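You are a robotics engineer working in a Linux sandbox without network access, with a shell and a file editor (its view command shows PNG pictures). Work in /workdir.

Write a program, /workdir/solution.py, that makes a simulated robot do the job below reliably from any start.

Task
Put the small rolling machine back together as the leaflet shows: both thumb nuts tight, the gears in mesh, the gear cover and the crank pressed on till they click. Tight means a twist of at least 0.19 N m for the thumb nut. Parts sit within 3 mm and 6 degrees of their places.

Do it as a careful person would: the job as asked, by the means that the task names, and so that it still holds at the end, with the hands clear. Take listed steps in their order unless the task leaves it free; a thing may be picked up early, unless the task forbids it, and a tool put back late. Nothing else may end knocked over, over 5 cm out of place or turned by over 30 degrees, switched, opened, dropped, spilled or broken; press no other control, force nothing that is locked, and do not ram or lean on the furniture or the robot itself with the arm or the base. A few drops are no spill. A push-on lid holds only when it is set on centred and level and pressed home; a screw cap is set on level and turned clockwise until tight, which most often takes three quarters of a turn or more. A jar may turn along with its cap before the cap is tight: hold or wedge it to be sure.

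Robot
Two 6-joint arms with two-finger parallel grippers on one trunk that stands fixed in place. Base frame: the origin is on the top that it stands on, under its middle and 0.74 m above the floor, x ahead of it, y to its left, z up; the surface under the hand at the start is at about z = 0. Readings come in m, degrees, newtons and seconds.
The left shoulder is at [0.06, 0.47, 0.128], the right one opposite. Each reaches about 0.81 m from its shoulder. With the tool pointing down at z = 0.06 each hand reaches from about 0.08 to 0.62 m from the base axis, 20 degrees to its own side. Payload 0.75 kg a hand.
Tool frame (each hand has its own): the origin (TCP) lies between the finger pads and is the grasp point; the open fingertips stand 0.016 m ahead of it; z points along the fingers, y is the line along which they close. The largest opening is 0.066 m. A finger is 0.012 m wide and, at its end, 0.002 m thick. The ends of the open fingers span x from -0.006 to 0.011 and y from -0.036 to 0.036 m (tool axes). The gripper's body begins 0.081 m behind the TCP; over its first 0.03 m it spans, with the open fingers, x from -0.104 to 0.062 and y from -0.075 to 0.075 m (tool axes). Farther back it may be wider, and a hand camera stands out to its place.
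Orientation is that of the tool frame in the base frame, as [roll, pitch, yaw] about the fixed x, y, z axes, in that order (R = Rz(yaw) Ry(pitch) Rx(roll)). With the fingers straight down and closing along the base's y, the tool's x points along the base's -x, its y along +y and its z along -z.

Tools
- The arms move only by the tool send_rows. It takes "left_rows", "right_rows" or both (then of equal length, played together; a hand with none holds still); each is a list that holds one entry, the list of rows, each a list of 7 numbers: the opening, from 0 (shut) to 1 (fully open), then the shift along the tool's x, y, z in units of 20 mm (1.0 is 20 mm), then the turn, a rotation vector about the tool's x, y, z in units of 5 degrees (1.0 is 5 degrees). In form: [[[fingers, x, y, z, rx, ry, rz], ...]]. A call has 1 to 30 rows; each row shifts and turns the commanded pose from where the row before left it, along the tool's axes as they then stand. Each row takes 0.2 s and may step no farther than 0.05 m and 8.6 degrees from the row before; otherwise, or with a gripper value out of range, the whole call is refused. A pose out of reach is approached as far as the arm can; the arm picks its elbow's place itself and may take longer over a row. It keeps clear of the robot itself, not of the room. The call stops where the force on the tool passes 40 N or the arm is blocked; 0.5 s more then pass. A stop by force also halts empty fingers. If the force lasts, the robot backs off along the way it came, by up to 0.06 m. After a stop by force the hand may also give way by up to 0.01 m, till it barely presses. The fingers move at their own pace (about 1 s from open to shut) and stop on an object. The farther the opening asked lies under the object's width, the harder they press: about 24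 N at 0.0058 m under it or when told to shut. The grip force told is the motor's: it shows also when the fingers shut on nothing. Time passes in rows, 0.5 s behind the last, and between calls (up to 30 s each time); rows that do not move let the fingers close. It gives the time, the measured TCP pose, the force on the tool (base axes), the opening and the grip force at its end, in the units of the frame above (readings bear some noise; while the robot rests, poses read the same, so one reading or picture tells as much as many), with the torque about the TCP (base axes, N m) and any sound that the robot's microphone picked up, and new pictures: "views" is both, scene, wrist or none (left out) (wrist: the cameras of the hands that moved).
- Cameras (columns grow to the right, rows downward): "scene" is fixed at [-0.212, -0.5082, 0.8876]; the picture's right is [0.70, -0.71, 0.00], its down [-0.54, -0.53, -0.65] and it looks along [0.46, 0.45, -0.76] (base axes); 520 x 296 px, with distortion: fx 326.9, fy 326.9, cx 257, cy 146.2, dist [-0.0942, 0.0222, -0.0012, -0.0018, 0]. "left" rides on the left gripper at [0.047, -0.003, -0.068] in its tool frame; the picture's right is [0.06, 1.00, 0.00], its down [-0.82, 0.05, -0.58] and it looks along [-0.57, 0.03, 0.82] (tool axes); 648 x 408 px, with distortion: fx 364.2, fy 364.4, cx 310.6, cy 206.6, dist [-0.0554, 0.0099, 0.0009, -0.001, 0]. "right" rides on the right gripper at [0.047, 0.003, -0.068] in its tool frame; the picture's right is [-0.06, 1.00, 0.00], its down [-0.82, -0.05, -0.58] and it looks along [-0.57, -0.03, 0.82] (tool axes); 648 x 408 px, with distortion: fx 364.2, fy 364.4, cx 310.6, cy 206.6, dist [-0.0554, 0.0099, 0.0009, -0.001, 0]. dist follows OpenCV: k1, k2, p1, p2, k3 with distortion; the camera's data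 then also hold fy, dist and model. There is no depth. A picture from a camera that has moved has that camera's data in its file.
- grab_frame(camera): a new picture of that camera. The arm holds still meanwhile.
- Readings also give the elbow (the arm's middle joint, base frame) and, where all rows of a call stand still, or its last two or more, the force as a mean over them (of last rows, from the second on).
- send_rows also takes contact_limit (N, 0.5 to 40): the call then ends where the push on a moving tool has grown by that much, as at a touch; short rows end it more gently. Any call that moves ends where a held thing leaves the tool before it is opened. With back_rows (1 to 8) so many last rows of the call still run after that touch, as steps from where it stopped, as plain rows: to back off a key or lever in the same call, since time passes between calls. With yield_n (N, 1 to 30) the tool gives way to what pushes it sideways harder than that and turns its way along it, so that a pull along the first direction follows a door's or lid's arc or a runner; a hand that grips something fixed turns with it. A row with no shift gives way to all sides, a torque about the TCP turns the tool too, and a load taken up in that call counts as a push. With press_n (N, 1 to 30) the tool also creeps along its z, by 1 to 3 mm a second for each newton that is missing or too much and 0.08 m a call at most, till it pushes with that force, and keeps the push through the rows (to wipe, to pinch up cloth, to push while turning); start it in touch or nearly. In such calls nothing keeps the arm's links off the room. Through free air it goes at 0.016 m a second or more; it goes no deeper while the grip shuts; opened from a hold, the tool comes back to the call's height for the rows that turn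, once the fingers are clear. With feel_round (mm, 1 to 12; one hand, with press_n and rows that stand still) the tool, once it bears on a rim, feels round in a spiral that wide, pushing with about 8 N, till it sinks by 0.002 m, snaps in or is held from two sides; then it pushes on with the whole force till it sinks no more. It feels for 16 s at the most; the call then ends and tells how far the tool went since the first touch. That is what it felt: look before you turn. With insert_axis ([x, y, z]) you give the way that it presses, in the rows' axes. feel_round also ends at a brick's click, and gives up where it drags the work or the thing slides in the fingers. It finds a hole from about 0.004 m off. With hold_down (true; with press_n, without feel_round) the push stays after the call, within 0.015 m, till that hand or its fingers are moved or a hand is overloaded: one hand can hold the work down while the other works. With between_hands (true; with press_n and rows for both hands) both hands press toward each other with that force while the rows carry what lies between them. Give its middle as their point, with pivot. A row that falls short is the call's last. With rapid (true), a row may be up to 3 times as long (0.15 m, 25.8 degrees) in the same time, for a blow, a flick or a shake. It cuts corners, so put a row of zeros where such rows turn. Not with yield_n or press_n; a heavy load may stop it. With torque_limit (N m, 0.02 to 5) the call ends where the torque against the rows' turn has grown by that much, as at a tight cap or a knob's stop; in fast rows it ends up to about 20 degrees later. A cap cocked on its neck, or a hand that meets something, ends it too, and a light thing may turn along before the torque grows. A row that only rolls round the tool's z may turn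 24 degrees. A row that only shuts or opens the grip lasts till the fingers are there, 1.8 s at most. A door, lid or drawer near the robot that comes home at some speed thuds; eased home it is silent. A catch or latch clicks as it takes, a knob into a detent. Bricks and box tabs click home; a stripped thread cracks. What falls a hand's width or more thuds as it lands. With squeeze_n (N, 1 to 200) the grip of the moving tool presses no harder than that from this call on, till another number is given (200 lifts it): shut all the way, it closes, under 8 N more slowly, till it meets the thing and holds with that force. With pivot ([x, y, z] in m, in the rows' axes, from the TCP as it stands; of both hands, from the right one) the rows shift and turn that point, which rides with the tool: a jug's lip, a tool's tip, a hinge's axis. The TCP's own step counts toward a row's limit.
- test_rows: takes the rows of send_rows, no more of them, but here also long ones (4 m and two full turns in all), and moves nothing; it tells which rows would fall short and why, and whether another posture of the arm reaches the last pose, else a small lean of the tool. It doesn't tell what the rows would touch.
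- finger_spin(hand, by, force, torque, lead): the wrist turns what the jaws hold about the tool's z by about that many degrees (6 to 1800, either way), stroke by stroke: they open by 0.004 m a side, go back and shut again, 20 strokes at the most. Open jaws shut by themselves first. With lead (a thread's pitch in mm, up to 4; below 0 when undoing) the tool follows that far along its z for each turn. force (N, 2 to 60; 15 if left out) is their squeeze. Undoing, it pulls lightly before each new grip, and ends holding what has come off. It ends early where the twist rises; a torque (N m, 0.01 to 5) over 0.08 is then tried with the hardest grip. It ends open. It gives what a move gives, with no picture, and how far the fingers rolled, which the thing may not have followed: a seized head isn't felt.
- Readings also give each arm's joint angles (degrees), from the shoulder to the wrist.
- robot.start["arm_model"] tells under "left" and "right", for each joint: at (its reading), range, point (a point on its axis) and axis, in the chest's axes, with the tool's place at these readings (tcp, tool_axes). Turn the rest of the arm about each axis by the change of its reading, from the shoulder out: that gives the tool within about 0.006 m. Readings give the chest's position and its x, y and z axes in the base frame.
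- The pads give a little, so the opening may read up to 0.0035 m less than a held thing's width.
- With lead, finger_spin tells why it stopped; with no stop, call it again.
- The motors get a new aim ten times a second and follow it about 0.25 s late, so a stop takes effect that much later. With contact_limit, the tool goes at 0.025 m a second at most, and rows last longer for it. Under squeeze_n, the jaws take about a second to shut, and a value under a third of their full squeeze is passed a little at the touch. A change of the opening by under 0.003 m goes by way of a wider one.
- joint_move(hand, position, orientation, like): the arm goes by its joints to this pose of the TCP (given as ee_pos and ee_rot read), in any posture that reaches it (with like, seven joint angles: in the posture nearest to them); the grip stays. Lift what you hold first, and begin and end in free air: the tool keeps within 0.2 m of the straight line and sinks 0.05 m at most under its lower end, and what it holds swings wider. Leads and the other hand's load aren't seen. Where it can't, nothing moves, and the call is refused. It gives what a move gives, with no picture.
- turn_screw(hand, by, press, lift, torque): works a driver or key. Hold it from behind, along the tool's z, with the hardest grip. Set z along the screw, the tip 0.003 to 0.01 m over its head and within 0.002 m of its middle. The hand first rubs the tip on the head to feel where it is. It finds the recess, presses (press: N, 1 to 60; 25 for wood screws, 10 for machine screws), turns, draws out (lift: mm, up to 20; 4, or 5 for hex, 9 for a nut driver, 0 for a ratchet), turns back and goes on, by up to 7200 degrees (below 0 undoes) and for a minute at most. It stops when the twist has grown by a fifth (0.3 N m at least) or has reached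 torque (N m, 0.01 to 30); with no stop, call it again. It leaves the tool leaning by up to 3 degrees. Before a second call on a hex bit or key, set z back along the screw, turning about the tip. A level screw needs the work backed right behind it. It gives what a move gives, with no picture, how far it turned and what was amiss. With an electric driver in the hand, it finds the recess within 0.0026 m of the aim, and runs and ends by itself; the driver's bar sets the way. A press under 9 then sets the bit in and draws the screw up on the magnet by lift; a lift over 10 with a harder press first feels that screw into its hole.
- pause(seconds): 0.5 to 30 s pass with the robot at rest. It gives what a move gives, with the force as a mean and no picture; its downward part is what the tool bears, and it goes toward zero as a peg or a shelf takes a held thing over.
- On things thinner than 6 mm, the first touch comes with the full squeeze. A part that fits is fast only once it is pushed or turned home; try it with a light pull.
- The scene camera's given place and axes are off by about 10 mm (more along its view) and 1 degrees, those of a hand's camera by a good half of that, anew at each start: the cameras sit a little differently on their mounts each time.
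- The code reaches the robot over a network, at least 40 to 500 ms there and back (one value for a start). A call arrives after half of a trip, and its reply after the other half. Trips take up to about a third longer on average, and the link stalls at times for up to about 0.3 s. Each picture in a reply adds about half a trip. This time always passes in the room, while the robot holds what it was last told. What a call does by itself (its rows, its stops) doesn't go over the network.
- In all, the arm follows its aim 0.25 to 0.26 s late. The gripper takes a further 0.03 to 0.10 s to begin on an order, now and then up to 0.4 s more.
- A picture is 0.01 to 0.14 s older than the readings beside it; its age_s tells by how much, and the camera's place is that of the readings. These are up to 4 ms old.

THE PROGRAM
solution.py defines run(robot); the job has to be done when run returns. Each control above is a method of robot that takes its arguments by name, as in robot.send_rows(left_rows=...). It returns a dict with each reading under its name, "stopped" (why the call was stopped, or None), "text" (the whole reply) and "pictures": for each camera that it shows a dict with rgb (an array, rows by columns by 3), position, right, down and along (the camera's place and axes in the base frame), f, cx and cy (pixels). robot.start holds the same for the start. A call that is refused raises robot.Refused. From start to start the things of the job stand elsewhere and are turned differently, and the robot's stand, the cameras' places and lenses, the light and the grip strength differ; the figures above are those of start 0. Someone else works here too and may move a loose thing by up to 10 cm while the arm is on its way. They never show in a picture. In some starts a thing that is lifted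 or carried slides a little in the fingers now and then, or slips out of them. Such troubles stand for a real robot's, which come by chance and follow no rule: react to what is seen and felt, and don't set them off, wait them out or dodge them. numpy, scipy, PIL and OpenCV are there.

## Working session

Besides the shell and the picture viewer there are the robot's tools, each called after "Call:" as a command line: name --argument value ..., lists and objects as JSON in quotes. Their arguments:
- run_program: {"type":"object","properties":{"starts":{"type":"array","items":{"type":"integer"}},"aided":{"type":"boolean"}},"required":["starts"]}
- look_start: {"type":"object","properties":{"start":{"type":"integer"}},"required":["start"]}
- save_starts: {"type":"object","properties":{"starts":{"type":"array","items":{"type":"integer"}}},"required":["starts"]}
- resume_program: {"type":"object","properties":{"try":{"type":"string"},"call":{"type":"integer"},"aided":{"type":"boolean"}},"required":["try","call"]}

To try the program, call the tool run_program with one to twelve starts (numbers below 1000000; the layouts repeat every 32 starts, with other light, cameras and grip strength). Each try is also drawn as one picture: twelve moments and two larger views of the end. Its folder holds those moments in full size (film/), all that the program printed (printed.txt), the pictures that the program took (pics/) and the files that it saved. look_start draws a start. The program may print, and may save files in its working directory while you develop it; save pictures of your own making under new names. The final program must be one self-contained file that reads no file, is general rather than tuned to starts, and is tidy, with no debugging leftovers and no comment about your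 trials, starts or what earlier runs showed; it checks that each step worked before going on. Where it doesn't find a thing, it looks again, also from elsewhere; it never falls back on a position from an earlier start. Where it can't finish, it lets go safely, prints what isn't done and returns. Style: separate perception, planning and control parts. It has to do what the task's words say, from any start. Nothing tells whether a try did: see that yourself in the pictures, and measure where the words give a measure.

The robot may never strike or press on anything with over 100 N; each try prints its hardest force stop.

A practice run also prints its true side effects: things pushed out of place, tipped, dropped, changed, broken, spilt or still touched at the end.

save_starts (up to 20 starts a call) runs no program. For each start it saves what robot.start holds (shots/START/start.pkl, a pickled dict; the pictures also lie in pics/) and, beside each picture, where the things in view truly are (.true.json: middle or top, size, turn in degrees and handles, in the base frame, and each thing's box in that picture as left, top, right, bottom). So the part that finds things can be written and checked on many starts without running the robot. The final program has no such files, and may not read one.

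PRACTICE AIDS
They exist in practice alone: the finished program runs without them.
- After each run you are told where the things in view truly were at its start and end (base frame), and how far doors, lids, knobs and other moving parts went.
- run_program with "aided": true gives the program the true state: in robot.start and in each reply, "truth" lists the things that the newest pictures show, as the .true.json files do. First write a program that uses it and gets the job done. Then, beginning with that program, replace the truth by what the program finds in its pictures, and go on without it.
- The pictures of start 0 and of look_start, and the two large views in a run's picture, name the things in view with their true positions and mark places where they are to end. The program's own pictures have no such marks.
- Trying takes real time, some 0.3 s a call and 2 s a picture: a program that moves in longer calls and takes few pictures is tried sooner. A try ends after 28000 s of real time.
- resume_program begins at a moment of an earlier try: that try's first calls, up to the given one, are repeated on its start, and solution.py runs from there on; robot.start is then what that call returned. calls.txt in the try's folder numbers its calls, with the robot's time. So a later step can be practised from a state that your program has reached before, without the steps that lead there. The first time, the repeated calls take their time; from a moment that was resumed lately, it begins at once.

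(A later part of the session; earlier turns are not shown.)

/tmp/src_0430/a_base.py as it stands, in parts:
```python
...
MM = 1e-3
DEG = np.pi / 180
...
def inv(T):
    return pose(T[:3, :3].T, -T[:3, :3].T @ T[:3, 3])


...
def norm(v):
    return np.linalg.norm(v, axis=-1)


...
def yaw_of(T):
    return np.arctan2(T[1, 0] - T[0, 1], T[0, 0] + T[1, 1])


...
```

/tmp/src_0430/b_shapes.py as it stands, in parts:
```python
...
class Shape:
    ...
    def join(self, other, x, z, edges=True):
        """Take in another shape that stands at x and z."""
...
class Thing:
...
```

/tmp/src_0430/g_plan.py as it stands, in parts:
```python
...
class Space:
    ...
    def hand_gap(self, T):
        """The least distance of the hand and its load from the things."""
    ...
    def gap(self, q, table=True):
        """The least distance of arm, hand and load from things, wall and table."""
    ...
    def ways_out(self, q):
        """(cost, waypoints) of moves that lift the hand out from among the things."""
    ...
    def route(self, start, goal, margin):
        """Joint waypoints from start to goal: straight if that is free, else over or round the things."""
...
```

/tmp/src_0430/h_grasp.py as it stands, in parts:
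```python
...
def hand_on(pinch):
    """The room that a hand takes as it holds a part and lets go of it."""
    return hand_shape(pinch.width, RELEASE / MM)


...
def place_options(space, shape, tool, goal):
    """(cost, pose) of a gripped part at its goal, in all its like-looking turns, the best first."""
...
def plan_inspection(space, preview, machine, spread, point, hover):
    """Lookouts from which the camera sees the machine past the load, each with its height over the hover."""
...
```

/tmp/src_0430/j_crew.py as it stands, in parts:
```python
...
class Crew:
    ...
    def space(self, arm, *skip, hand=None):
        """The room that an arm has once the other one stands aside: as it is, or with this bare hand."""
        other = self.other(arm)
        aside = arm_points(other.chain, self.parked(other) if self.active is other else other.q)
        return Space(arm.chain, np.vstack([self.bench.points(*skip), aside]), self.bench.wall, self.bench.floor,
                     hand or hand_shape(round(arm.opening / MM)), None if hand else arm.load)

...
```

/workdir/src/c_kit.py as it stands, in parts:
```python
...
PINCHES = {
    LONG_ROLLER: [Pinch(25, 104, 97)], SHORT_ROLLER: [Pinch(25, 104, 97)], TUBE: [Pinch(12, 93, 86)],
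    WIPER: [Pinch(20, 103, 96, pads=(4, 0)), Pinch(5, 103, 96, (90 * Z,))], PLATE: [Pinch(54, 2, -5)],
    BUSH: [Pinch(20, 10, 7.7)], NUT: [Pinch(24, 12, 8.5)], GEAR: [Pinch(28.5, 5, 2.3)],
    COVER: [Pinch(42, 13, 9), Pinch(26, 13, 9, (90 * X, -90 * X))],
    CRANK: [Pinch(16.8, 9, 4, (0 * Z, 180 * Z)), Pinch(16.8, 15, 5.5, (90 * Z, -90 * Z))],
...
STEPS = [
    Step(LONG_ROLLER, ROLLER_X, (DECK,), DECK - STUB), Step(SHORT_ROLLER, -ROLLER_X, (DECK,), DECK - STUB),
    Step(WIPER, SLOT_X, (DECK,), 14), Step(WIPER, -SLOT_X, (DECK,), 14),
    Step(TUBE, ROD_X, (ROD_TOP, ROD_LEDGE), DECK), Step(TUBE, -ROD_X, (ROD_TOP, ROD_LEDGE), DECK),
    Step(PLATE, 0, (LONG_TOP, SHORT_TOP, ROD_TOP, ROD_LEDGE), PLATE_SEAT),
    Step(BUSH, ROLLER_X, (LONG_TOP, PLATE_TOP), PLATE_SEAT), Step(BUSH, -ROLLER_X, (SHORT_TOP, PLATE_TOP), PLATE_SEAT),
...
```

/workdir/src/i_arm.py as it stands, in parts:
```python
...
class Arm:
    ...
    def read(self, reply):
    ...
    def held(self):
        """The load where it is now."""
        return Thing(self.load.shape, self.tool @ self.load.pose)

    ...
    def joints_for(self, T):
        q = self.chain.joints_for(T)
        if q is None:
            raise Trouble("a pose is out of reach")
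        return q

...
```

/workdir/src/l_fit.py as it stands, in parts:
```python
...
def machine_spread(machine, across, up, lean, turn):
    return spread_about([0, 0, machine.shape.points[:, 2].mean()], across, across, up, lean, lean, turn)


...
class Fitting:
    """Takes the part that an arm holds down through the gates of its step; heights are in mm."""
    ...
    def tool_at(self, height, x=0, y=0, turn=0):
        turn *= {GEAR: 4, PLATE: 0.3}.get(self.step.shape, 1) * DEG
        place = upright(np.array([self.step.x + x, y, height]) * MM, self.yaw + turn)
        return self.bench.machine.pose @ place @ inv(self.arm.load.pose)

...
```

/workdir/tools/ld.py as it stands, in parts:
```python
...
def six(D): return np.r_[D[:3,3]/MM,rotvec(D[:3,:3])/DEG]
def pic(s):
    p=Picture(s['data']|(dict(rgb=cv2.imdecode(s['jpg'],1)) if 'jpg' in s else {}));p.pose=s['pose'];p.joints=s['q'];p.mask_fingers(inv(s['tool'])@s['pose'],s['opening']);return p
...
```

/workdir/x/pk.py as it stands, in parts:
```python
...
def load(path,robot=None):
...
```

```bash
cd /workdir && cat > tools/held.py <<'E'
# rebuild a moment with a held part: exec after ld.py; job,arm,step=moment(run,shot)
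def moment(run,i):
    d=glob.glob('/workdir/runs/'+run)[0];S=pickle.load(open(d+'/shots.pkl','rb'));s=S[i]
    n=max(k for k in (int(f.split('_')[-1][:-3]) for f in glob.glob(d+'/state_*.gz')) if k<s['n'])
    job,_,_=load(d+'/state_%d.gz'%n);arm=job.crew.left if s['side']=='left' else job.crew.right
    step=STEPS[job.done];T=s['fits'][0][2];arm.q=s['q'];arm.opening=s['opening'];arm.load=Thing(step.shape,inv(s['tool'])@T)
    arm.pinch=min(PINCHES[step.shape],key=lambda p:abs(p.width*MM-s['opening']));arm.last_picture=pic(s);job.crew.active=arm
    P=[p for p in job.bench.parts if p.shape is step.shape];job.bench.parts.remove(min(P,key=lambda p:norm(p.middle-arm.held.middle)))
    return job,arm,step,S
E
cat > /tmp/t.py <<'E'
exec(open('/workdir/tools/ld.py').read());exec(open('/workdir/tools/held.py').read())
for run,i in (('052_start5',55),('052_start22',int(sys.argv[1]))):
    job,arm,step,S=moment(run,i);crew=job.crew;f=Fitting(crew,arm,step,0.);machine=job.bench.machine
    berth=step.berth(machine,0);options=place_options(crew.space(arm,hand=hand_on(arm.pinch)),step.shape,inv(arm.load.pose),berth)
    print(run,[o[0] for o in options],six(arm.load.pose))
    if options: f.yaw=yaw_of(inv(machine.pose)@options[0][1])
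    sp=crew.space(arm)
    print('start',arm.q/DEG,sp.gap(arm.q)/MM,sp.hand_gap(arm.tool)/MM,[(round(c,2),[round(sp.gap(q)/MM) for q in w]) for c,w in sp.ways_out(arm.q)])
    for T,rise in itertools.islice(plan_inspection(sp,arm.preview,machine,machine_spread(machine,4,1,.3,1.5),np.array([step.x,0,26])*MM,f.tool_at(f.top)),3):
        q=arm.joints_for(T);t=time.time();r=sp.route(arm.q,q,14*MM);r2=r or sp.route(arm.q,q,5*MM)
        print(' goal',q/DEG,sp.gap(q)/MM,r and len(r),r2 and len(r2),time.time()-t,[(round(c,2),[round(sp.gap(q)/MM) for q in w]) for c,w in sp.ways_out(q)])
E
grep "^22[3-6] " runs/052_start22/log.txt | cut -c1-150 | head -5; python /tmp/t.py $(grep "^226    trk" runs/052_start22/log.txt | head -1 | awk '{print $3}')
```

```text
224 pick left blue wiper tilt -42 lean 90 [-1.79  6.56 -1.53 -1.77 -0.07  0.17] open 0.0189 25.6 [ 6.   1.1 25.4]
226    trk 63 see_load blue wiper 0.77 84 [ 5.1 -1.5 -1.2 -0.5 -1.6 -0.2]
226 inspection [  0.18 -29.96  55.  ] cost 2.57
226 NOTE Trouble('there is no free way for the left arm') @ go:2052 < go:2993 < inspect:2549 < run:2515 < set_in:2799
226 inspection [  0.18 -29.96  55.  ] cost 2.57
052_start5 [np.float64(0.999694157980251)] [  74.86    0.37   85.28    0.02 -133.07    0.32]
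start [39.2  26.   99.66 33.3  90.87 47.33] 1.9406572836708837 1.9406572836708837 [(0.0, [2]), (0.03, [2, 2]), (0.09, [2, 25]), (0.09, [2, -2]), (0.08, [2, 2, 4]), (0.14, [2, 2, 25]), (0.14, [2, 2, -1]), (0.14, [2, 2, 25]), (0.2, [2, 2, 25]), (0.2, [2, 2, 20]), (0.22, [2, 2, 25]), (0.28, [2, 2, 25])]
 goal [ 29.01 -36.91 145.44  44.65  46.77 -72.65] 25.0 None None 10.45687460899353 [(0.0, [25]), (0.03, [25, 25]), (0.09, [25, 25]), (0.09, [25, 25]), (0.08, [25, 25, 25]), (0.14, [25, 25, 25]), (0.14, [25, 25, 25]), (0.14, [25, 25, 25]), (0.2, [25, 25, 25]), (0.2, [25, 25, 25]), (0.22, [25, 25, 25]), (0.28, [25, 25, 25]), (0.28, [25, 25, 25])]
 goal [ 76.88 -29.67 135.21  -5.66  29.     3.64] 13.623012354299048 None None 11.189940214157104 [(0.0, [14]), (0.03, [14, 14]), (0.09, [14, -15]), (0.09, [14, 11]), (0.08, [14, 14, 22]), (0.14, [14, 14, -14]), (0.14, [14, 14, 21]), (0.14, [14, 14, 25]), (0.2, [14, 14, -5]), (0.2, [14, 14, 25]), (0.22, [14, 14, 25]), (0.28, [14, 14, 20]), (0.28, [14, 14, 25])]
 goal [ 59.16 -25.93 138.69  26.18  25.4  -37.91] 8.509534572580652 None None 9.712764978408813 [(0.0, [9]), (0.03, [9, 14]), (0.09, [9, 10]), (0.09, [9, 19]), (0.08, [9, 14, 14]), (0.14, [9, 14, 7]), (0.14, [9, 14, 20]), (0.14, [9, 14, 25]), (0.2, [9, 14, 11]), (0.2, [9, 14, 25]), (0.22, [9, 14, 25]), (0.28, [9, 14, 25]), (0.28, [9, 14, 25])]
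052_start22 [np.float64(0.29386795930729576)] [-74.13  -0.93  83.82  -0.46 130.5    0.46]
start [ -11.57   -7.39  145.42   42.79   67.73 -129.84] 3.174720003629925 3.174720003629925 [(0.0, [3]), (0.03, [3, 3]), (0.09, [3, -4]), (0.09, [3, 22]), (0.08, [3, 3, 3]), (0.14, [3, 3, -4]), (0.14, [3, 3, 22]), (0.14, [3, 3, 21]), (0.2, [3, 3, -4]), (0.2, [3, 3, 25]), (0.22, [3, 3, 21]), (0.28, [3, 3, -4]), (0.28, [3, 3, 25])]
 goal [36.49 11.82 93.23 55.08 59.8  97.74] 13.53945400615693 None None 9.945821523666382 [(0.0, [14]), (0.03, [14, 14]), (0.09, [14, 14]), (0.09, [14, 25]), (0.08, [14, 14, 22]), (0.14, [14, 14, 19]), (0.14, [14, 14, 25]), (0.14, [14, 14, 25]), (0.2, [14, 14, 25]), (0.2, [14, 14, 25]), (0.22, [14, 14, 25]), (0.28, [14, 14, 25])]
 goal [ 31.61 -11.16 127.46  60.59  56.89  83.9 ] 25.0 5 5 3.3877882957458496 [(0.0, [25]), (0.03, [25, 25]), (0.09, [25, 10]), (0.09, [25, 25]), (0.08, [25, 25, 23]), (0.14, [25, 25, 5]), (0.14, [25, 25, 25]), (0.14, [25, 25, 20]), (0.2, [25, 25, 4]), (0.2, [25, 25, 25]), (0.22, [25, 25, 25]), (0.28, [25, 25, 10]), (0.28, [25, 25, 25])]
 goal [ 42.6   -0.61 109.58  56.54  52.78  98.34] 25.0 6 6 4.4117748737335205 [(0.0, [25]), (0.03, [25, 25]), (0.09, [25, 25]), (0.09, [25, -1]), (0.08, [25, 25, 25]), (0.14, [25, 25, 24]), (0.14, [25, 25, 4]), (0.14, [25, 25, 25]), (0.2, [25, 25, 25]), (0.2, [25, 25, 25]), (0.22, [25, 25, 25]), (0.28, [25, 25, 25]), (0.28, [25, 25, 25])]
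```

```bash
cd /workdir && awk '$1>=283 && $1<=350' runs/052_start22/log.txt | grep -v "confirm\|plans" | cut -c1-150 | head -60
```

```text
285    loc 72 sees blue wiper 0.9 81 [ 1.4  1.3 -0.   0.4 -0.3 -0.6]
289 pick left blue wiper tilt 18 lean 0 [-0.5  -0.84  0.91 -0.12 -0.22 -0.11] open 0.0189 25.9 [0.1 0.5 4.2]
291    trk 73 see_load blue wiper 0.94 72 [-0.4  0.3 -2.4  0.   0.4 -0.2]
291 inspection [ 0.07 30.05 25.  ] cost 1.81
293    trk 74 see_load blue wiper 0.88 73 [ 0.1  0.1  0.4  0.  -0.  -0. ]
293    trk 74 see_machine machine3 0.85 124 [-0.8 -0.9  0.2 -0.1  0.2 -0. ]
297    hover [ 0.52 -0.33 29.79  0.02  0.03  0.07] [-1.4  3.9 -0.6]
298    PECK 26 [-0.57 -0.97 23.61 -0.19  0.34  0.24] [ 0.5 -0.4  1.8]
299    on [-2.21 -1.73 23.   -0.3   0.64  0.34] [ 0.7 -0.8  4.8]
300    seat 3 [-7.3  -3.36 22.72 -0.9   1.72  0.16] [ 0.2 -1.  12.2]
301    seat 6 [-8.24 -3.8  22.87 -1.1   1.82  0.31] [ 0.   0.  12.7]
302    seat 9 [-10.85  -4.22  22.52  -1.47   2.11   0.02] [-0.1 -0.3 13.9]
308    trk 75 see_machine machine3 0.83 123 [ 0.6 -0.1  0.3  0.1 -0.2  0. ]
308 CHECK blue wiper 0.77 [ 4.44 -1.2  -0.23 -1.44 -8.91  1.08] 106
311    trk 76 see_machine machine4 0.8 130 [ 0.2 -0.  -0.2  0.1 -0.1 -0.1]
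311 CHECK blue wiper 0.79 [ 4.43 -1.27  0.6  -1.43 -9.01  1.41] 107
313    trk 77 see_machine machine4 0.69 133 [-0.   0.3  0.3 -0.1 -0.   0.3]
313 CHECK blue wiper 0.66 [ 0.12  2.04 12.97  0.96 -6.47 -1.15] 87
315    trk 78 see_machine machine4 0.92 173 [-0.2 -0.   0.7 -0.  -0.1 -0.1]
315 CHECK blue wiper 0.59 [ 3.78  0.31  2.32 -0.07 -8.43  2.5 ] 111
318    trk 79 see_machine machine4 0.92 57 [-0.3 -0.2  0.6  0.  -0.1 -0.1]
322   nudge left [-44.48  10.5   78.42] [-1.8  3.1 -0.7]
323 NOTE nudge left [-36.72   9.44  73.97] [ 0.4 -3.5 -2. ]
324 NOTE nudge left [-35.37   9.63  75.09] [ 1.1 -3.6 -0.1]
325   nudge left [-44.26  11.29  81.29] [-1.5  3.3 -0.1]
329    trk 80 see_machine machine4 0.87 130 [ 0.7  0.3  0.1  0.1 -0.1 -0.1]
329 CHECK blue wiper 0.65 [ 2.56 -0.47  2.51 -1.59 -9.01  3.39] 107
331    trk 81 see_machine machine4 0.66 133 [ 0.2 -0.4  0.3 -0.2  0.   0.3]
331 CHECK blue wiper 0.64 [ -0.12   2.27   5.91   4.92  -0.82 -11.76] 86
333    trk 82 see_machine machine4 0.88 175 [-0.3  0.4  0.5  0.  -0.1 -0.1]
333 CHECK blue wiper 0.45 [-0.39  0.08 -0.55  0.3  -5.81  2.61] 106
335    trk 83 see_machine machine4 0.8 164 [ 0.2 -0.   0.2  0.  -0.  -0.1]
335 CHECK blue wiper 0.65 [-0.48 -0.16 16.03 -1.5  -5.41 -0.36] 101
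338    trk 84 see_machine machine4 0.89 61 [-0.3  3.2  0.4  0.1 -0.1  0.1]
346   nudge left [-44.08   9.42  79.94] [-1.6  3.  -1.1]
347 NOTE nudge left [-36.6   10.14  73.84] [ 1.1 -3.9 -0.5]
348 NOTE nudge left [-35.93  11.06  74.35] [ 1.  -0.9 -1.5]
349   nudge left [-45.08  10.22  82.22] [-0.3  3.4 -0.4]
```

```bash
cd /workdir && cat > /tmp/t3.py <<'E'
import glob,re,numpy as np,collections
P=collections.defaultdict(list);C=collections.defaultdict(list)
for f in sorted(sum([glob.glob('runs/%s*/log.txt'%a) for a in ('046','048','050','052')],[])):
    L=[l for l in open(f)];name=''
    ev=[]
    for l in L:
        w=l.split()
        if len(w)>3 and w[1]=='STATE': name=' '.join(w[4:6]).replace(' clock','')
        if len(w)>2 and w[1] in('PECK','on','hover','seat'):
            n=[float(x) for x in re.findall(r'-?\d+\.?\d*',l[l.index('['):])];ev.append((name,w[1],w[2] if w[1] in('PECK','seat') else '',n[2],n[8],f[5:16],w[0]))
        if len(w)>2 and w[1]=='CHECK':
            n=[float(x) for x in re.findall(r'-?\d+\.\d*',l)]
            if n[0]>.5: C[' '.join(w[2:4]) if not w[3][0].isdigit() else w[2]].append((np.hypot(n[1],n[2]),n[3],np.hypot(n[4],n[5]),f[5:16],w[0]))
    for a,b,c in zip(ev,ev[1:],ev[2:]):
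        if a[1]=='PECK' and b[1]=='on': P[a[0],a[2]].append((round(a[3]-b[3],1),b[4],round(b[3]-float(a[2]),1),c[1]+c[2],round(c[3],1),c[4],a[5],a[6]))
for k,v in sorted(P.items()):
    d=np.array([x[0] for x in v]);print(k,len(v),'progress med %.1f'%np.median(d),[x for x in v if x[0]<1.3][:7])
for k,v in C.items():
    a=np.array([x[:3] for x in v]);print(k,len(v),'lat',np.sort(a[:,0])[-6:].round(1),'lean',np.sort(a[:,2])[-8:].round(1))
E
python /tmp/t3.py | sed "s/'//g" | cut -c1-520
```

```text
(blue wiper, 26) 102 progress med 1.4 [(0.4, 8.9, -2.6, hover, 29.7, -0.6, 046_start15, 141), (1.0, 1.1, -4.8, seat3, 11.9, 4.5, 046_start15, 150), (0.2, 4.6, -2.9, hover, 29.5, -0.6, 046_start18, 179), (0.8, 5.4, -2.1, hover, 29.7, 0.4, 046_start18, 188), (0.1, 10.0, -1.4, hover, 28.4, -3.5, 046_start20, 142), (1.0, 5.9, -2.3, hover, 29.2, -1.0, 046_start20, 175), (0.6, 9.2, -2.1, hover, 29.6, -0.3, 046_start20, 178)]
(brass gear, 160) 14 progress med 3.5 []
(brass gear, 167) 14 progress med 2.8 [(0.7, 4.8, -4.2, hover, 162.8, -1.0, 048_start18, 1004), (0.5, -0.2, -7.8, hover, 164.8, -0.9, 050_start31, 765)]
(brass gear, 183) 19 progress med 1.8 [(0.6, 0.7, -4.1, seat3, 148.4, 2.4, 046_start15, 698), (0.4, 1.3, -4.6, seat3, 147.8, 2.0, 046_start21, 741), (0.1, 3.1, -5.3, hover, 184.5, -0.8, 048_start18, 932), (0.8, 0.9, -4.6, seat3, 147.1, -1.4, 048_start18, 972), (0.5, 0.0, -5.0, on, 171.1, -0.6, 050_start27, 675), (0.9, 1.2, -5.3, on, 172.7, 1.6, 050_start29, 669)]
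(crank, 183) 16 progress med 2.7 [(1.1, -0.8, -6.7, seat3, 169.4, 4.2, 046_start21, 839)]
(gear cover, 160) 14 progress med 2.8 [(-0.1, -0.3, -7.2, seat3, 147.1, 13.0, 048_start24, 745), (0.7, 1.0, -3.1, on, 150.4, 1.2, 050_start31, 827)]
(long roller, 26) 30 progress med 2.9 [(0.5, -3.4, -5.0, seat3, 16.7, 0.1, 048_start24, 88), (0.1, 6.9, -0.5, hover, 28.5, -0.9, 050_start25, 90), (0.1, 7.8, -0.9, hover, 29.1, -0.7, 050_start29, 86)]
(nylon bush, 142) 36 progress med 2.1 [(0.1, 9.6, -0.9, hover, 144.8, -0.2, 046_start21, 380), (0.0, 6.4, -0.7, hover, 144.2, -1.4, 046_start21, 387), (0.0, 6.5, -0.6, hover, 146.1, 0.0, 046_start21, 433), (0.1, 2.3, -6.0, seat3, 135.8, 6.2, 046_start21, 447), (1.1, 5.6, -6.3, seat3, 135.7, 7.7, 046_start23, 372), (0.1, 2.5, -6.5, seat3, 135.5, 6.7, 048_start18, 575), (0.1, 0.1, -4.5, seat3, 136.0, 4.0, 048_start24, 407)]
(nylon bush, 167) 16 progress med 3.5 []
(nylon bush, 183) 16 progress med 3.4 [(0.3, 0.5, -5.3, on, 171.1, -0.2, 050_start27, 325)]
(short roller, 26) 31 progress med 3.0 [(0.6, -2.4, -6.2, seat3, 14.9, 7.6, 046_start18, 109), (1.2, -0.9, -6.0, seat3, 15.5, 8.3, 050_start25, 121), (0.4, 4.8, -1.7, hover, 28.8, -2.7, 052_start22, 149), (0.9, 1.2, -0.5, hover, 29.2, -2.1, 052_start22, 157), (0.3, 3.7, -0.6, hover, 30.7, -1.3, 052_start22, 165)]
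(side plate, 140) 30 progress med 1.4 [(0.6, 7.3, 0.2, hover, 143.2, -1.7, 046_start19, 315), (0.1, 8.6, -1.7, seat3, 138.3, 8.1, 046_start21, 304), (0.1, 10.4, 0.7, hover, 143.1, -0.6, 048_start18, 444), (0.2, 0.5, -3.3, seat3, 136.5, 3.6, 048_start18, 486), (0.3, 9.3, -1.9, seat3, 138.1, 10.9, 050_start15, 349), (1.2, 8.4, -4.4, seat3, 135.6, 7.5, 050_start25, 340), (1.0, 8.8, -4.8, seat3, 135.2, 9.4, 050_start26, 294)]
(side plate, 156) 23 progress med 3.6 [(0.5, 12.1, 0.6, hover, 159.3, -0.2, 048_start25, 339), (0.7, 0.7, -3.9, on, 148.0, -0.8, 052_start10, 435)]
(side plate, 167) 24 progress med 3.0 [(0.0, -1.8, -6.2, hover, 158.4, 0.0, 048_start24, 331), (0.6, -0.1, -3.8, hover, 160.5, -0.1, 048_start25, 334), (1.1, 0.2, -4.9, hover, 159.0, -2.7, 050_start15, 322)]
(side plate, 183) 22 progress med 2.8 []
(spacer tube, 140) 47 progress med 3.1 [(-0.8, -2.2, -8.7, on, 125.2, 1.5, 050_start25, 226), (0.0, -0.7, -5.7, on, 126.9, 2.0, 050_start25, 265)]
(spacer tube, 156) 49 progress med 3.2 [(1.2, 1.6, -5.8, hover, 143.0, 1.3, 046_start23, 256), (0.3, 1.1, -1.8, hover, 159.3, -0.8, 048_start18, 314)]
(thumb nut, 156) 33 progress med 3.0 [(1.2, 0.1, -3.9, seat3, 147.5, 1.9, 046_start21, 478), (0.1, 0.7, -4.3, seat3, 147.4, 2.8, 050_start29, 541), (1.0, 1.3, -4.8, seat3, 146.1, 3.2, 050_start30, 476), (0.5, 3.3, -0.9, hover, 159.8, -0.8, 050_start31, 589)]
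long roller 28 lat [0.9 1.  1.1 1.1 1.6 1.6] lean [0.7 0.8 0.8 0.8 0.8 0.9 1.  1.1]
short roller 28 lat [1.  1.  1.1 1.1 1.2 2.4] lean [0.8 0.8 0.8 0.9 1.  1.  1.1 1.1]
blue wiper 156 lat [2.8 2.9 3.8 4.2 4.6 4.6] lean [5.6 6.5 8.4 8.7 8.8 9.  9.1 9.1]
spacer tube 47 lat [0.6 0.6 0.7 0.8 1.  1. ] lean [0.6 0.8 0.9 0.9 0.9 1.  1.1 1.2]
side plate 24 lat [0.7 0.7 0.7 0.8 0.8 1.1] lean [0.4 0.4 0.4 1.1 2.4 2.7 2.8 2.8]
nylon bush 32 lat [0.6 0.6 0.7 0.8 0.9 1. ] lean [0.8 1.  1.  1.  1.1 1.2 1.2 1.3]
thumb nut 32 lat [1.2 1.2 1.5 1.6 1.6 1.9] lean [1.  1.1 1.1 1.1 1.4 1.4 1.4 1.5]
brass gear 29 lat [0.7 0.7 0.8 0.9 1.  1. ] lean [0.7 0.8 0.8 0.9 0.9 1.  1.3 1.4]
gear cover 14 lat [0.6 0.7 0.8 0.8 0.9 1. ] lean [0.4 0.4 0.4 0.4 0.6 0.9 1.  1.2]
crank 13 lat [0.8 0.9 0.9 1.  1.3 1.5] lean [0.9 1.  1.  1.  1.3 1.4 1.5 2.2]
```

```bash
cd /workdir && grep -n "pick\|FOUND\|EXAM\|put " runs/052_start3/log.txt | sed -n 3,14p | cut -c1-200; grep "pick\|FOUND\|EXAM\|put " runs/052_start10/log.txt | tail -8 | cut -c1-200;  awk '$1>=235 && $1<=250' runs/052_start3/log.txt | grep -v "confirm\|plans" | cut -c1-150 | head
```

```text
74:132 pick left blue wiper tilt 18 lean 1 [-0.67 -0.77  1.17 -0.04 -0.1  -0.38] open 0.0189 33.3 [-0.4 -0.1  2.7]
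82:150 EXAMINED blue wiper 3 0.79 [ 206.17  394.7    47.11 -104.06   46.68   99.07] [195.03 420.59   3.58  -2.32   6.44  81.72]
83:150 FOUND blue wiper [198.24 426.32  60.3 ] lean 6
89:157 pick left blue wiper tilt -23 lean 6 [ 0.14  0.25  1.    0.22 -0.01  0.24] open 0.0189 32.5 [0.5 1.3 3. ]
112:199 pick left blue wiper tilt 2 lean 2 [-0.44  0.04  0.01  0.04  0.11 -0.2 ] open 0.0 26.1 [ 0.6 -0.5  0.2]
122:221 pick left blue wiper tilt 2 lean 2 [-0.41  0.14  0.82  0.3  -0.21  0.05] open 0.0 25.8 [1.2 0.7 0.1]
139:257 pick left blue wiper tilt 41 lean 7 [-1.18  0.33 -0.1  -0.02  0.21 -0.25] open 0.0 25.5 [0.5 0.1 1.1]
149:283 EXAMINED blue wiper 3 0.86 [212.19 379.39  32.14 -92.66  64.26  77.92] [170.97 484.87  22.24  52.27  79.78 -55.39]
150:283 FOUND blue wiper [192.45 428.85  21.81] lean 90
154:292 pick left blue wiper tilt 11 lean 91 [ 0.22  0.33  0.42 -0.28 -0.04  0.34] open 0.0189 32.9 [-1.2  0.1  5.7]
157:302 put left blue wiper tilt 12 lean 90 [372.02 440.24   2.55]
161:312 pick left blue wiper tilt -30 lean 90 [ 0.03 -0.07 -0.2   0.03  0.02 -0.06] open 0.0187 33.3 [1.2 0.5 2. ]
329 pick right side plate tilt -0 lean 0 [-0.14 -0.79 -0.11  0.36  0.04 -0.17] open 0.0532 32.6 [-0.3  0.3  1.9]
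347 EXAMINED side plate 3 1.00 [305.76 -37.76   6.91  10.48   8.91  82.31] [305.59 -37.88   7.31  10.37   9.    82.18]
347 FOUND side plate [306.24 -37.96   8.88] lean 13
362 pick right side plate tilt -0 lean 12 [-1.63 -0.09 -6.    0.43 -0.63 -0.16] open 0.0652 0.1 [-0.9 -1.9 21.9]
380 pick left side plate tilt 8 lean 12 [ 0.76 -0.55 -5.31  0.36  0.49 -0.17] open 0.0644 0.1 [-4.9 10.6 19.1]
394 pick left side plate tilt -9 lean 12 [ 1.7  -1.06 -0.12  0.01  0.5   0.  ] open 0.0532 32.3 [-0.6  1.9  0. ]
405 put left side plate tilt -9 lean 0 [271.25 440.15   3.  ]
415 pick left side plate tilt -0 lean 0 [ 0.25 -0.51  0.59  0.14 -0.01  0.09] open 0.0532 32.8 [ 2.1 -1.3  5.9]
235    loc 68 sees blue wiper 0.5 103 [ 7.8  4.  -0.2 -0.8  1.9  0. ]
238    loc 69 sees blue wiper 0.35 80 [ 2.8  2.1 -0.2  0.1  0.2  1.4]
241    loc 70 sees blue wiper 0.59 103 [-2.3  0.7 -0.7 -6.9  0.3  1.1]
244    loc 71 sees blue wiper 0.27 80 [ 1.  -1.8 -0.1  0.3 -0.   0.3]
247    loc 72 sees blue wiper 0.19 104 [11.8 -2.3  0.6  0.6  3.1 -5.5]
249    loc 73 sees blue wiper 0.47 103 [-12.5 -20.5  -1.7  -5.1   1.1  -6.3]
```

```bash
cd /workdir && wc -l src/* && cat src/l_fit.py
```

```text
   202 src/a_base.py
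   220 src/b_shapes.py
   227 src/c_kit.py
   341 src/d_vision.py
   357 src/e_scan.py
    27 src/f_bench.py
   209 src/g_plan.py
   253 src/h_grasp.py
   186 src/i_arm.py
   265 src/j_crew.py
   181 src/k_fetch.py
   274 src/l_fit.py
   155 src/m_job.py
  2897 total


# ---------------------------------------------------------------------------
# Control: setting a part into the machine
# ---------------------------------------------------------------------------

def machine_spread(machine, across, up, lean, turn):
    return spread_about([0, 0, machine.shape.points[:, 2].mean()], across, across, up, lean, lean, turn)


def see_machine(bench, picture, hiding):
    """Correct the machine's pose by a picture; tells whether it shows the machine there."""
    machine, others = bench.machine, hiding + bench.near(bench.machine)
    middle = machine.shape.points.mean(0)
    level = upright([*apply(machine.pose, middle)[:2], middle[2]], yaw_of(machine.pose)) @ pose(p=-middle)
    fit = track(picture, machine.shape, level, machine_spread(machine, 1, 0.7, 0.2, 0.4),
                machine_spread(machine, 5, 1, 0.3, 3), others)
    if fit.support > 0.55 and fit.count > 30:
        machine.pose = fit.pose
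        return True
    return False


def see_fitted(picture, machine, step, yaw):
    """How a part stands off its place, as a pose in the place's frame; None if the picture does not show it."""
    place, shape = machine.pose @ step.place(yaw), step.shape
    guesses = [place @ pose(rot(lean * DEG * Y)) for lean in ((-4, -2, 0, 2, 4) if shape is WIPER else (0,))]
    fit = max((locate(picture, shape, guess, rest_spread(shape, guess, 0.8, 4, 1), [machine]) for guess in guesses),
              key=lambda fit: fit.evidence)
    say("CHECK", shape.name, "%.2f" % fit.support, six(inv(place) @ fit.pose), fit.count)  #dev
    return inv(place) @ fit.pose if fit.support > 0.5 and fit.count > 15 else None


class Fitting:
    """Takes the part that an arm holds down through the gates of its step; heights are in mm."""

    TRIALS = [(r * np.cos(a), r * np.sin(a), turn) for r, a, turn in
              zip(np.sqrt(np.linspace(-0.6, 7, 40).clip(0)), np.arange(40) * 2.4, itertools.cycle((0, 0, 1, -1, 0)))]

    def __init__(self, crew, arm, step, yaw):
        self.crew, self.bench, self.arm, self.step, self.yaw = crew, crew.bench, arm, step, yaw
        self.top, self.fall, arm.latched = step.rest + step.rise / MM, 0, False

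    def tool_at(self, height, x=0, y=0, turn=0):
        turn *= {GEAR: 4, PLATE: 0.3}.get(self.step.shape, 1) * DEG
        place = upright(np.array([self.step.x + x, y, height]) * MM, self.yaw + turn)
        return self.bench.machine.pose @ place @ inv(self.arm.load.pose)

    @property
    def height(self):
        return apply(inv(self.bench.machine.pose), self.arm.held.pose[:3, 3])[2] / MM

    def tell(self, *words):  #dev
        say("  ", *words, six(inv(self.bench.machine.pose @ upright((self.step.x * MM, 0, 0), self.yaw)) @ self.arm.held.pose), self.arm.force)  #dev

    def run(self):
        """Set the part in; where that fails, it is lifted out of the machine again."""
        self.inspect()
        try:
            for gate, floor in zip(self.step.gates, self.step.gates[1:] + (self.step.rest,)):
                self.pass_gate(gate, floor)
            if self.fall > MM:
                self.descend(self.step.rest + self.fall / MM)
            else:
                self.press_home()
        except Trouble:
            if self.arm.load:
                self.lift_out()
            raise

    def lift_out(self):
        self.arm.move(shift(z=max(self.top - self.height, 0) * MM) @ self.arm.tool, pace=0.006, free=False)

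    def see(self):
        picture = self.arm.picture()
        self.arm.see_load(picture, [self.bench.machine])
        return see_machine(self.bench, picture, [self.arm.held])

    def inspect(self):
        """Measure part and machine in one picture from a lookout, and hover over the place."""
        crew, arm, step, machine = self.crew, self.arm, self.step, self.bench.machine
        berth = step.berth(machine, self.yaw)
        options = place_options(crew.space(arm, hand=hand_on(arm.pinch)), step.shape, inv(arm.load.pose), berth)
        self.fall = (options[0][1] - berth.pose)[2, 3] if options else berth.falls[-1]
        if options:
            self.yaw = yaw_of(inv(machine.pose) @ options[0][1])
        elif not is_tall(step.shape):
            raise Trouble("the %s cannot be set in as it is held" % step.shape.name)
        lookouts = plan_inspection(crew.space(arm), arm.preview, machine, machine_spread(machine, 4, 1, 0.3, 1.5),
                                   np.array([step.x, 0, step.gates[-1]]) * MM, self.tool_at(self.top))
        for lookout, rise in itertools.islice(lookouts, 4):
            crew.go(arm, arm.joints_for(lookout))
            if self.see():
                arm.move(shift(z=rise) @ self.tool_at(self.top))
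                arm.move(self.tool_at(self.top))
                return
        crew.find_machine()
        raise Trouble("the machine is not where it was")

    def look_again(self, gate, n):
        """Before a new try at a gate: the part may have given way in the fingers."""
        if gate == self.step.gates[0] and n % (4 if is_tall(self.step.shape) else 8) == 0:
            self.lift_out()
            self.inspect()
        elif not is_tall(self.step.shape):
            self.hover(gate + 3, (0, 0, 0), False, 0)
            self.see()

    def hover(self, height, trial, free, tries):
        """Hold the part at a height over its place; tells whether it got down there."""
        T = self.tool_at(height, *trial)
        self.descend(height + 12)
        self.arm.move(T, pace=0.005, free=False)
        if self.height > height + 3.5 and self.arm.force[2] > 8:
            self.tell("NOTE blocked")  #dev
            self.arm.move(self.tool_at(self.height + 4), free=False)
            return False
        self.arm.settle(T, 0.6 * MM, 1.5 * MM, point=self.arm.load.pose[:3, 3], tries=tries, free=free)
        return True

    def descend(self, height):
        """Go down a stretch on which nothing should be in the way."""
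        while self.height > height + 4:
            goal = max(height, self.height - 20)
            self.arm.move(self.tool_at(goal), pace=0.006, free=False)
            if self.height > goal + 7:
                raise Trouble("the %s is stuck on its way down" % self.step.shape.name)
            if goal == height:
                break

    def pass_gate(self, gate, floor):
        """Peck lightly at a gate, a little to all sides if need be, until the part goes through."""
        free = gate == self.step.gates[0]
        for n, trial in enumerate(self.TRIALS):
            if n:
                self.look_again(gate, n)
            if self.hover(gate + 3, trial, free, 6 if free else 2) and self.sinks(gate, floor, trial):
                return
        raise Trouble("the %s does not go in" % self.step.shape.name)

    def sinks(self, gate, floor, trial):
        """Lower the part by stages into a gate that has free way down to a floor; tells whether it follows."""
        self.tell("hover")  #dev
        stages = [(gate - 3.5, gate - 1.2), (gate - 6.5, max(gate - 3, floor + 2.3))]
        for n, (aim, height) in enumerate(stages + [(gate - 11.5, gate - 7)] * (gate - floor > 14)):
            self.arm.move(self.tool_at(aim, *trial), pace=0.003, free=False)
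            self.tell(*(("on",) if n else ("PECK", gate)))  #dev
            if self.height > height and (n or self.arm.force[2] > 3):
                return False
        return True

    def press_home(self):
        arm, step = self.arm, self.step
        self.descend(step.rest + 8)
        for depth in (3, 6, 9, 13, 17, 22):
            arm.move(self.tool_at(step.rest - depth), pace=0.003, free=False)
            self.tell("seat", depth)  #dev
            if arm.latched if step.clicks else self.height < step.rest + 2 or depth > 6:
                break
        else:
            raise Trouble("the %s does not click home" % step.shape.name)
        # A light pull undoes the click, so such a part is let go while it is still pressed.
        arm.move(shift(z=-2 * MM) @ arm.tool if step.clicks else self.tool_at(self.height + 0.5), free=False)


class NutDriver:
    """Turns a nut down its thread, stroke by stroke, and tightens it."""

    OPENING, RISE, SEATED, TIGHT = 0.031, 0.03, 0.15, 0.22

    def __init__(self, crew, step, nut):
        self.crew, self.bench, self.step, self.nut = crew, crew.bench, step, nut
        plans = [(*plan_stroke(crew.space(arm, nut, hand=hand_shape(24, 7)), nut.pose), arm) for arm in crew.arms]
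        _, self.grips, self.arm = min(plans, key=lambda plan: plan[0])
        say("stroke plans", ["%.1f" % plan[0] for plan in plans], self.grips and (len(self.grips), 180 - lean_of(self.grips[0]) / DEG))  #dev
        if self.grips is None:
            raise Trouble("no arm can turn the thumb nut")

    def run(self):
        arm = self.arm
        arm.set_fingers(self.OPENING + 5 * MM)
        self.crew.go(arm, arm.joints_for(shift(z=self.RISE) @ self.nut.pose @ self.grips[0]))
        turned, tight = 0, False
        try:
            while turned < 14 * 360 * DEG and not tight:
                seated, angle = self.stroke(self.grips, torque_limit=self.SEATED)
                tight = seated and self.tighten()
                turned += max(angle, 30 * DEG) + 2 * np.pi * seated
        finally:
            self.look_from_above()
        if not tight:
            raise Trouble("the thumb nut does not get tight")

    def see(self, picture):
        nut = self.nut
        fit = track(picture, NUT, nut.pose, rest_spread(NUT, nut.pose, 1.5, 1, 0.1), rest_spread(NUT, nut.pose, 4, 1, 0.1),
                    [self.bench.machine])
        if fit.support > 0.5:
            place = np.r_[fit.pose[:2, 3], np.clip(fit.pose[2, 3], PLATE_TOP * MM, (PLATE_TOP + THREAD) * MM)]
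            nut.pose = pose(nut.pose[:3, :3], place)
            say("   nut at", fit.pose[:3, 3] / MM)  #dev
        return fit.support > 0.5

    def look_from_above(self):
        """Lift the open fingers off the nut and measure anew: the twist may have turned the machine a little."""
        arm, nut = self.arm, self.nut
        arm.set_fingers(self.OPENING + 5 * MM)
        arm.move(shift(z=self.RISE + ((nut.pose @ self.grips[0]) - arm.tool)[2, 3]) @ arm.tool)
        picture = arm.picture()
        if see_machine(self.bench, picture, [nut]):
            nut.pose = pose(nut.pose[:3, :3], [*(self.bench.machine.pose @ self.step.place())[:2, 3], nut.pose[2, 3]])
        self.see(picture)

    def take_hold(self, grip):
        """Shut the fingers on the nut; where it is not right between them, they come down on it anew."""
        arm = self.arm
        for attempt in range(4):
            if attempt or not self.see(arm.picture()) or norm((self.nut.pose @ grip - arm.tool)[:3, 3]) > 6 * MM:
                say("NOTE anew" if attempt or norm((self.nut.pose @ grip - arm.tool)[:3, 3]) < 0.02 else "anew", attempt, (self.nut.pose @ grip - arm.tool)[:3, 3] / MM)  #dev
                self.look_from_above()
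                arm.move(shift(z=self.RISE / 2) @ self.nut.pose @ grip)
                arm.move(self.nut.pose @ grip)
                self.see(arm.picture())
            arm.settle(self.nut.pose @ grip, 0.8 * MM, 1.0 * MM, 2 * DEG, PAD * Z, 4)
            arm.set_fingers(0)
            if abs(arm.opening - PINCHES[NUT][0].width * MM) < 3.5 * MM:
                return
        raise Trouble("the fingers do not find the thumb nut")

    def stroke(self, grips, **limit):
        """Grip the nut, turn through these grips and go back open; gives whether the twist rose so far, and the angle."""
        arm = self.arm
        self.take_hold(grips[0])
        joints, before = [arm.joints_for(self.nut.pose @ grip) for grip in grips], arm.tool
        stopped = arm.follow(joints[1:], free=False, **limit) or ""
        angle = -yaw_of(arm.tool @ inv(before)) % (2 * np.pi)
        say("  stroke %.0f" % (angle / DEG), limit, stopped[:50], arm.torque, arm.force, arm.opening)  #dev
        arm.set_fingers(self.OPENING)
        here = np.argmin([travel(q, arm.q) for q in joints])
        arm.follow(joints[here:0:-1 if grips is self.grips else -3] + joints[:1])
        return "torque" in stopped, angle if angle < 350 * DEG else 0

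    def tighten(self):
        """Turn slowly until the twist has twice been well over what is asked; tells whether it got there."""
        grips = [upright((0, 0, 0), -2.5 * DEG * k) @ self.grips[0] @ shift(-2.5 * MM) for k in range(20)]
        reached = 0
        for _ in range(6):
            reached += self.stroke(grips, torque_limit=self.TIGHT)[0]
            if reached == 2:
                # A stop twists back a little, so the last stroke runs on until the fingers slip.
                self.stroke(grips[:12])
                return True
        return False


def nudge_wiper(crew, step):
    """Push a wiper that leans outward in its slot upright with the shut fingertips."""
    machine, side = crew.bench.machine, np.sign(step.x)
    plans = [(*plan_nudge(crew.space(arm, hand=hand_shape(0)), machine.pose, side), arm) for arm in crew.arms]
    _, poses, arm = min(plans, key=lambda plan: plan[0])
    if poses is None:
        raise Trouble("no arm can reach the wiper that leans")
    arm.set_fingers(0)
    crew.go(arm, arm.joints_for(poses[0]))
    before = machine.pose
    see_machine(crew.bench, arm.picture(), [])
    outside, beside, pushed = (machine.pose @ inv(before) @ T for T in poses)
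    near = blend(beside, outside, 0.25)
    arm.move(near)
    arm.settle(near, 0.7 * MM, 2 * MM, DEG)
    for T in (beside, pushed, pushed, beside):
        arm.move(T, pace=0.002)
        say("NOTE nudge" if T is pushed else "  nudge", arm.side, apply(inv(machine.pose) @ arm.tool, [4 * MM, 0, 16 * MM]) / MM, arm.force)  #dev
    arm.move(outside)
```

```bash
cd /workdir && cat src/m_job.py
```

```text
# ---------------------------------------------------------------------------
# Control: the steps of the leaflet
# ---------------------------------------------------------------------------

class Job:
    def __init__(self, robot):
        self.crew = Crew(robot)
        self.bench, self.fetcher = self.crew.bench, Fetcher(self.crew)
        self.done, self.gear_turn = 0, 0.0

    def run(self):
        Survey(self.crew).run()
        self.assemble()

    def assemble(self):
        for step in STEPS[self.done:]:
            keep(self, "step %d %s" % (self.done, step.shape.name))  #dev
            self.do(step)
            self.done += 1
            self.bench.machine.shape = machine_shape(self.done)
            if step.shape is WIPER:
                self.straighten(step)
        keep(self, "step 15 wipers")  #dev
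        for step in STEPS:
            if step.shape is WIPER:
                self.straighten(step)

    def goal(self, step):
        return step.berth(self.bench.machine, self.yaw_for(step))

    def yaw_for(self, step):
        """A part's turn in the machine; the second gear's teeth go between those of the first."""
        return TOOTH / 2 - self.gear_turn if step.shape is GEAR and step.x < 0 else 0.0

    def do(self, step):
        part = self.seat(step)
        if step.shape is NUT:
            NutDriver(self.crew, step, part).run()
        self.bench.parts.remove(part)

    def seat(self, step):
        """Set a part in until it is seen to sit in its place; gives the part."""
        self.fetcher, setbacks = Fetcher(self.crew), 0
        for _ in range(8):
            try:
                self.put_back()
                part = self.set_in(step)
                if part and self.sits(step, part):
                    return part
            except Dropped as drop:
                say("DROPPED", step.shape.name, drop.part.middle / MM)  #dev
                self.fetcher.find_again(step.shape, drop.part.middle)
            except Trouble:
                say("NOTE setback", short_trace())  #dev
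                setbacks += 1
                if setbacks == 3:
                    raise
        raise Trouble("the %s does not sit in its place" % step.shape.name)

    def set_in(self, step):
        """Fetch a part, set it into the machine and let go of it; gives the part, or None if it would not go in."""
        twins = [self.goal(later) for later in STEPS[self.done + 1:] if later.shape is step.shape]
        arm = self.fetcher.fetch(step.shape, self.goal(step), twins[0] if twins else None)
        for _ in range(3):
            try:
                Fitting(self.crew, arm, step, self.yaw_for(step)).run()
                break
            except Dropped:
                raise
            except Trouble:
                say("NOTE", short_trace())  #dev
                continue
        else:
            return None
        part = arm.let_go()
        self.bench.parts.append(part)
        arm.move(shift(z=max(clearing(part, arm.tool), step.rise if step.rise < 0.06 else 0)) @ arm.tool)
        return part

    def measure(self, step, yaw, is_right):
        """How a part stands off its place, from looks across the machine; None if it is not seen there.

        One look will do if it shows the part right; else the middle one of three counts.
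        """
        crew, machine, arm, offs = self.crew, self.bench.machine, self.crew.active, []
        arm.set_fingers(FULL_OPENING)
        across = wrap(yaw_of(machine.pose) + np.pi / 2 - yaw_to(arm.chain.shoulder - machine.middle), np.pi)
        for bearing in across + np.array([0, np.pi, 0.7, -0.7]):
            middle = Thing(step.shape, machine.pose @ step.place(yaw)).middle
            picture = crew.look(arm, middle, 0.24 if is_tall(step.shape) else 0.18, bearing, 0.7)
            if picture and see_machine(self.bench, picture, []):
                off = see_fitted(picture, Thing(machine_shape(self.done, step), machine.pose), step, yaw)
                offs += [] if off is None else [untwist(off)]
                if len(offs) == 3 or len(offs) == 1 and is_right(twist(offs[0])):
                    break
        return twist(np.median(offs, 0)) if offs else None

    def sits(self, step, part):
        """Look whether a part sits in its place, and note where it is."""
        shape, machine = step.shape, self.bench.machine
        yaw, fast = yaw_of(inv(machine.pose) @ part.pose), self.crew.active.latched or not step.clicks

        def is_home(off):
            return off[2, 3] < (2.5 if shape is PLATE else 3.5) * MM and (shape is not CRANK or abs(yaw + yaw_of(off)) < 4 * DEG)

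        off = self.measure(step, yaw, is_home)
        if off is None:
            return not self.lies_about(part) and fast
        part.pose = machine.pose @ step.place(yaw) @ off
        if shape is GEAR and step.x > 0:
            self.gear_turn = yaw + yaw_of(off)
        return fast and is_home(off)

    def lies_about(self, part):
        """Whether a part that was felt to go home but is not seen there lies on the table; it is then entered there."""
        try:
            part.pose = self.crew.look_for(part.shape, part.middle, self.bench.things(part), most=6).pose
        except Trouble:
            return False
        return True

    def straighten(self, step):
        """A wiper can stay leaning outward in its slot; it is then pushed upright."""
        def stands(off):
            return np.sign(step.x) * apply(off, WIPER.bounds.mean(0))[0] < 2 * MM

        for _ in range(4):
            off = self.measure(step, 0.0, stands)
            if off is None or stands(off):
                return
            nudge_wiper(self.crew, step)
        raise Trouble("a wiper does not stay upright")

    def put_back(self):
        """Set down what a hand still holds."""
        for arm in self.crew.arms:
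            if arm.load:
                self.fetcher.put_down(arm, self.fetcher.source)

    def stand_clear(self):
        self.put_back()
        if self.crew.active:
            self.crew.park(self.crew.active)


def run(robot):
    job = Job(robot)
    for stage in (job.run, job.stand_clear):
        try:
            stage()
        except Exception as trouble:
            left = [step.shape.name for step in STEPS[job.done:]]
            print("Stopped: %s. Not fitted: %s." % (trouble, ", ".join(left) or "nothing"))
```

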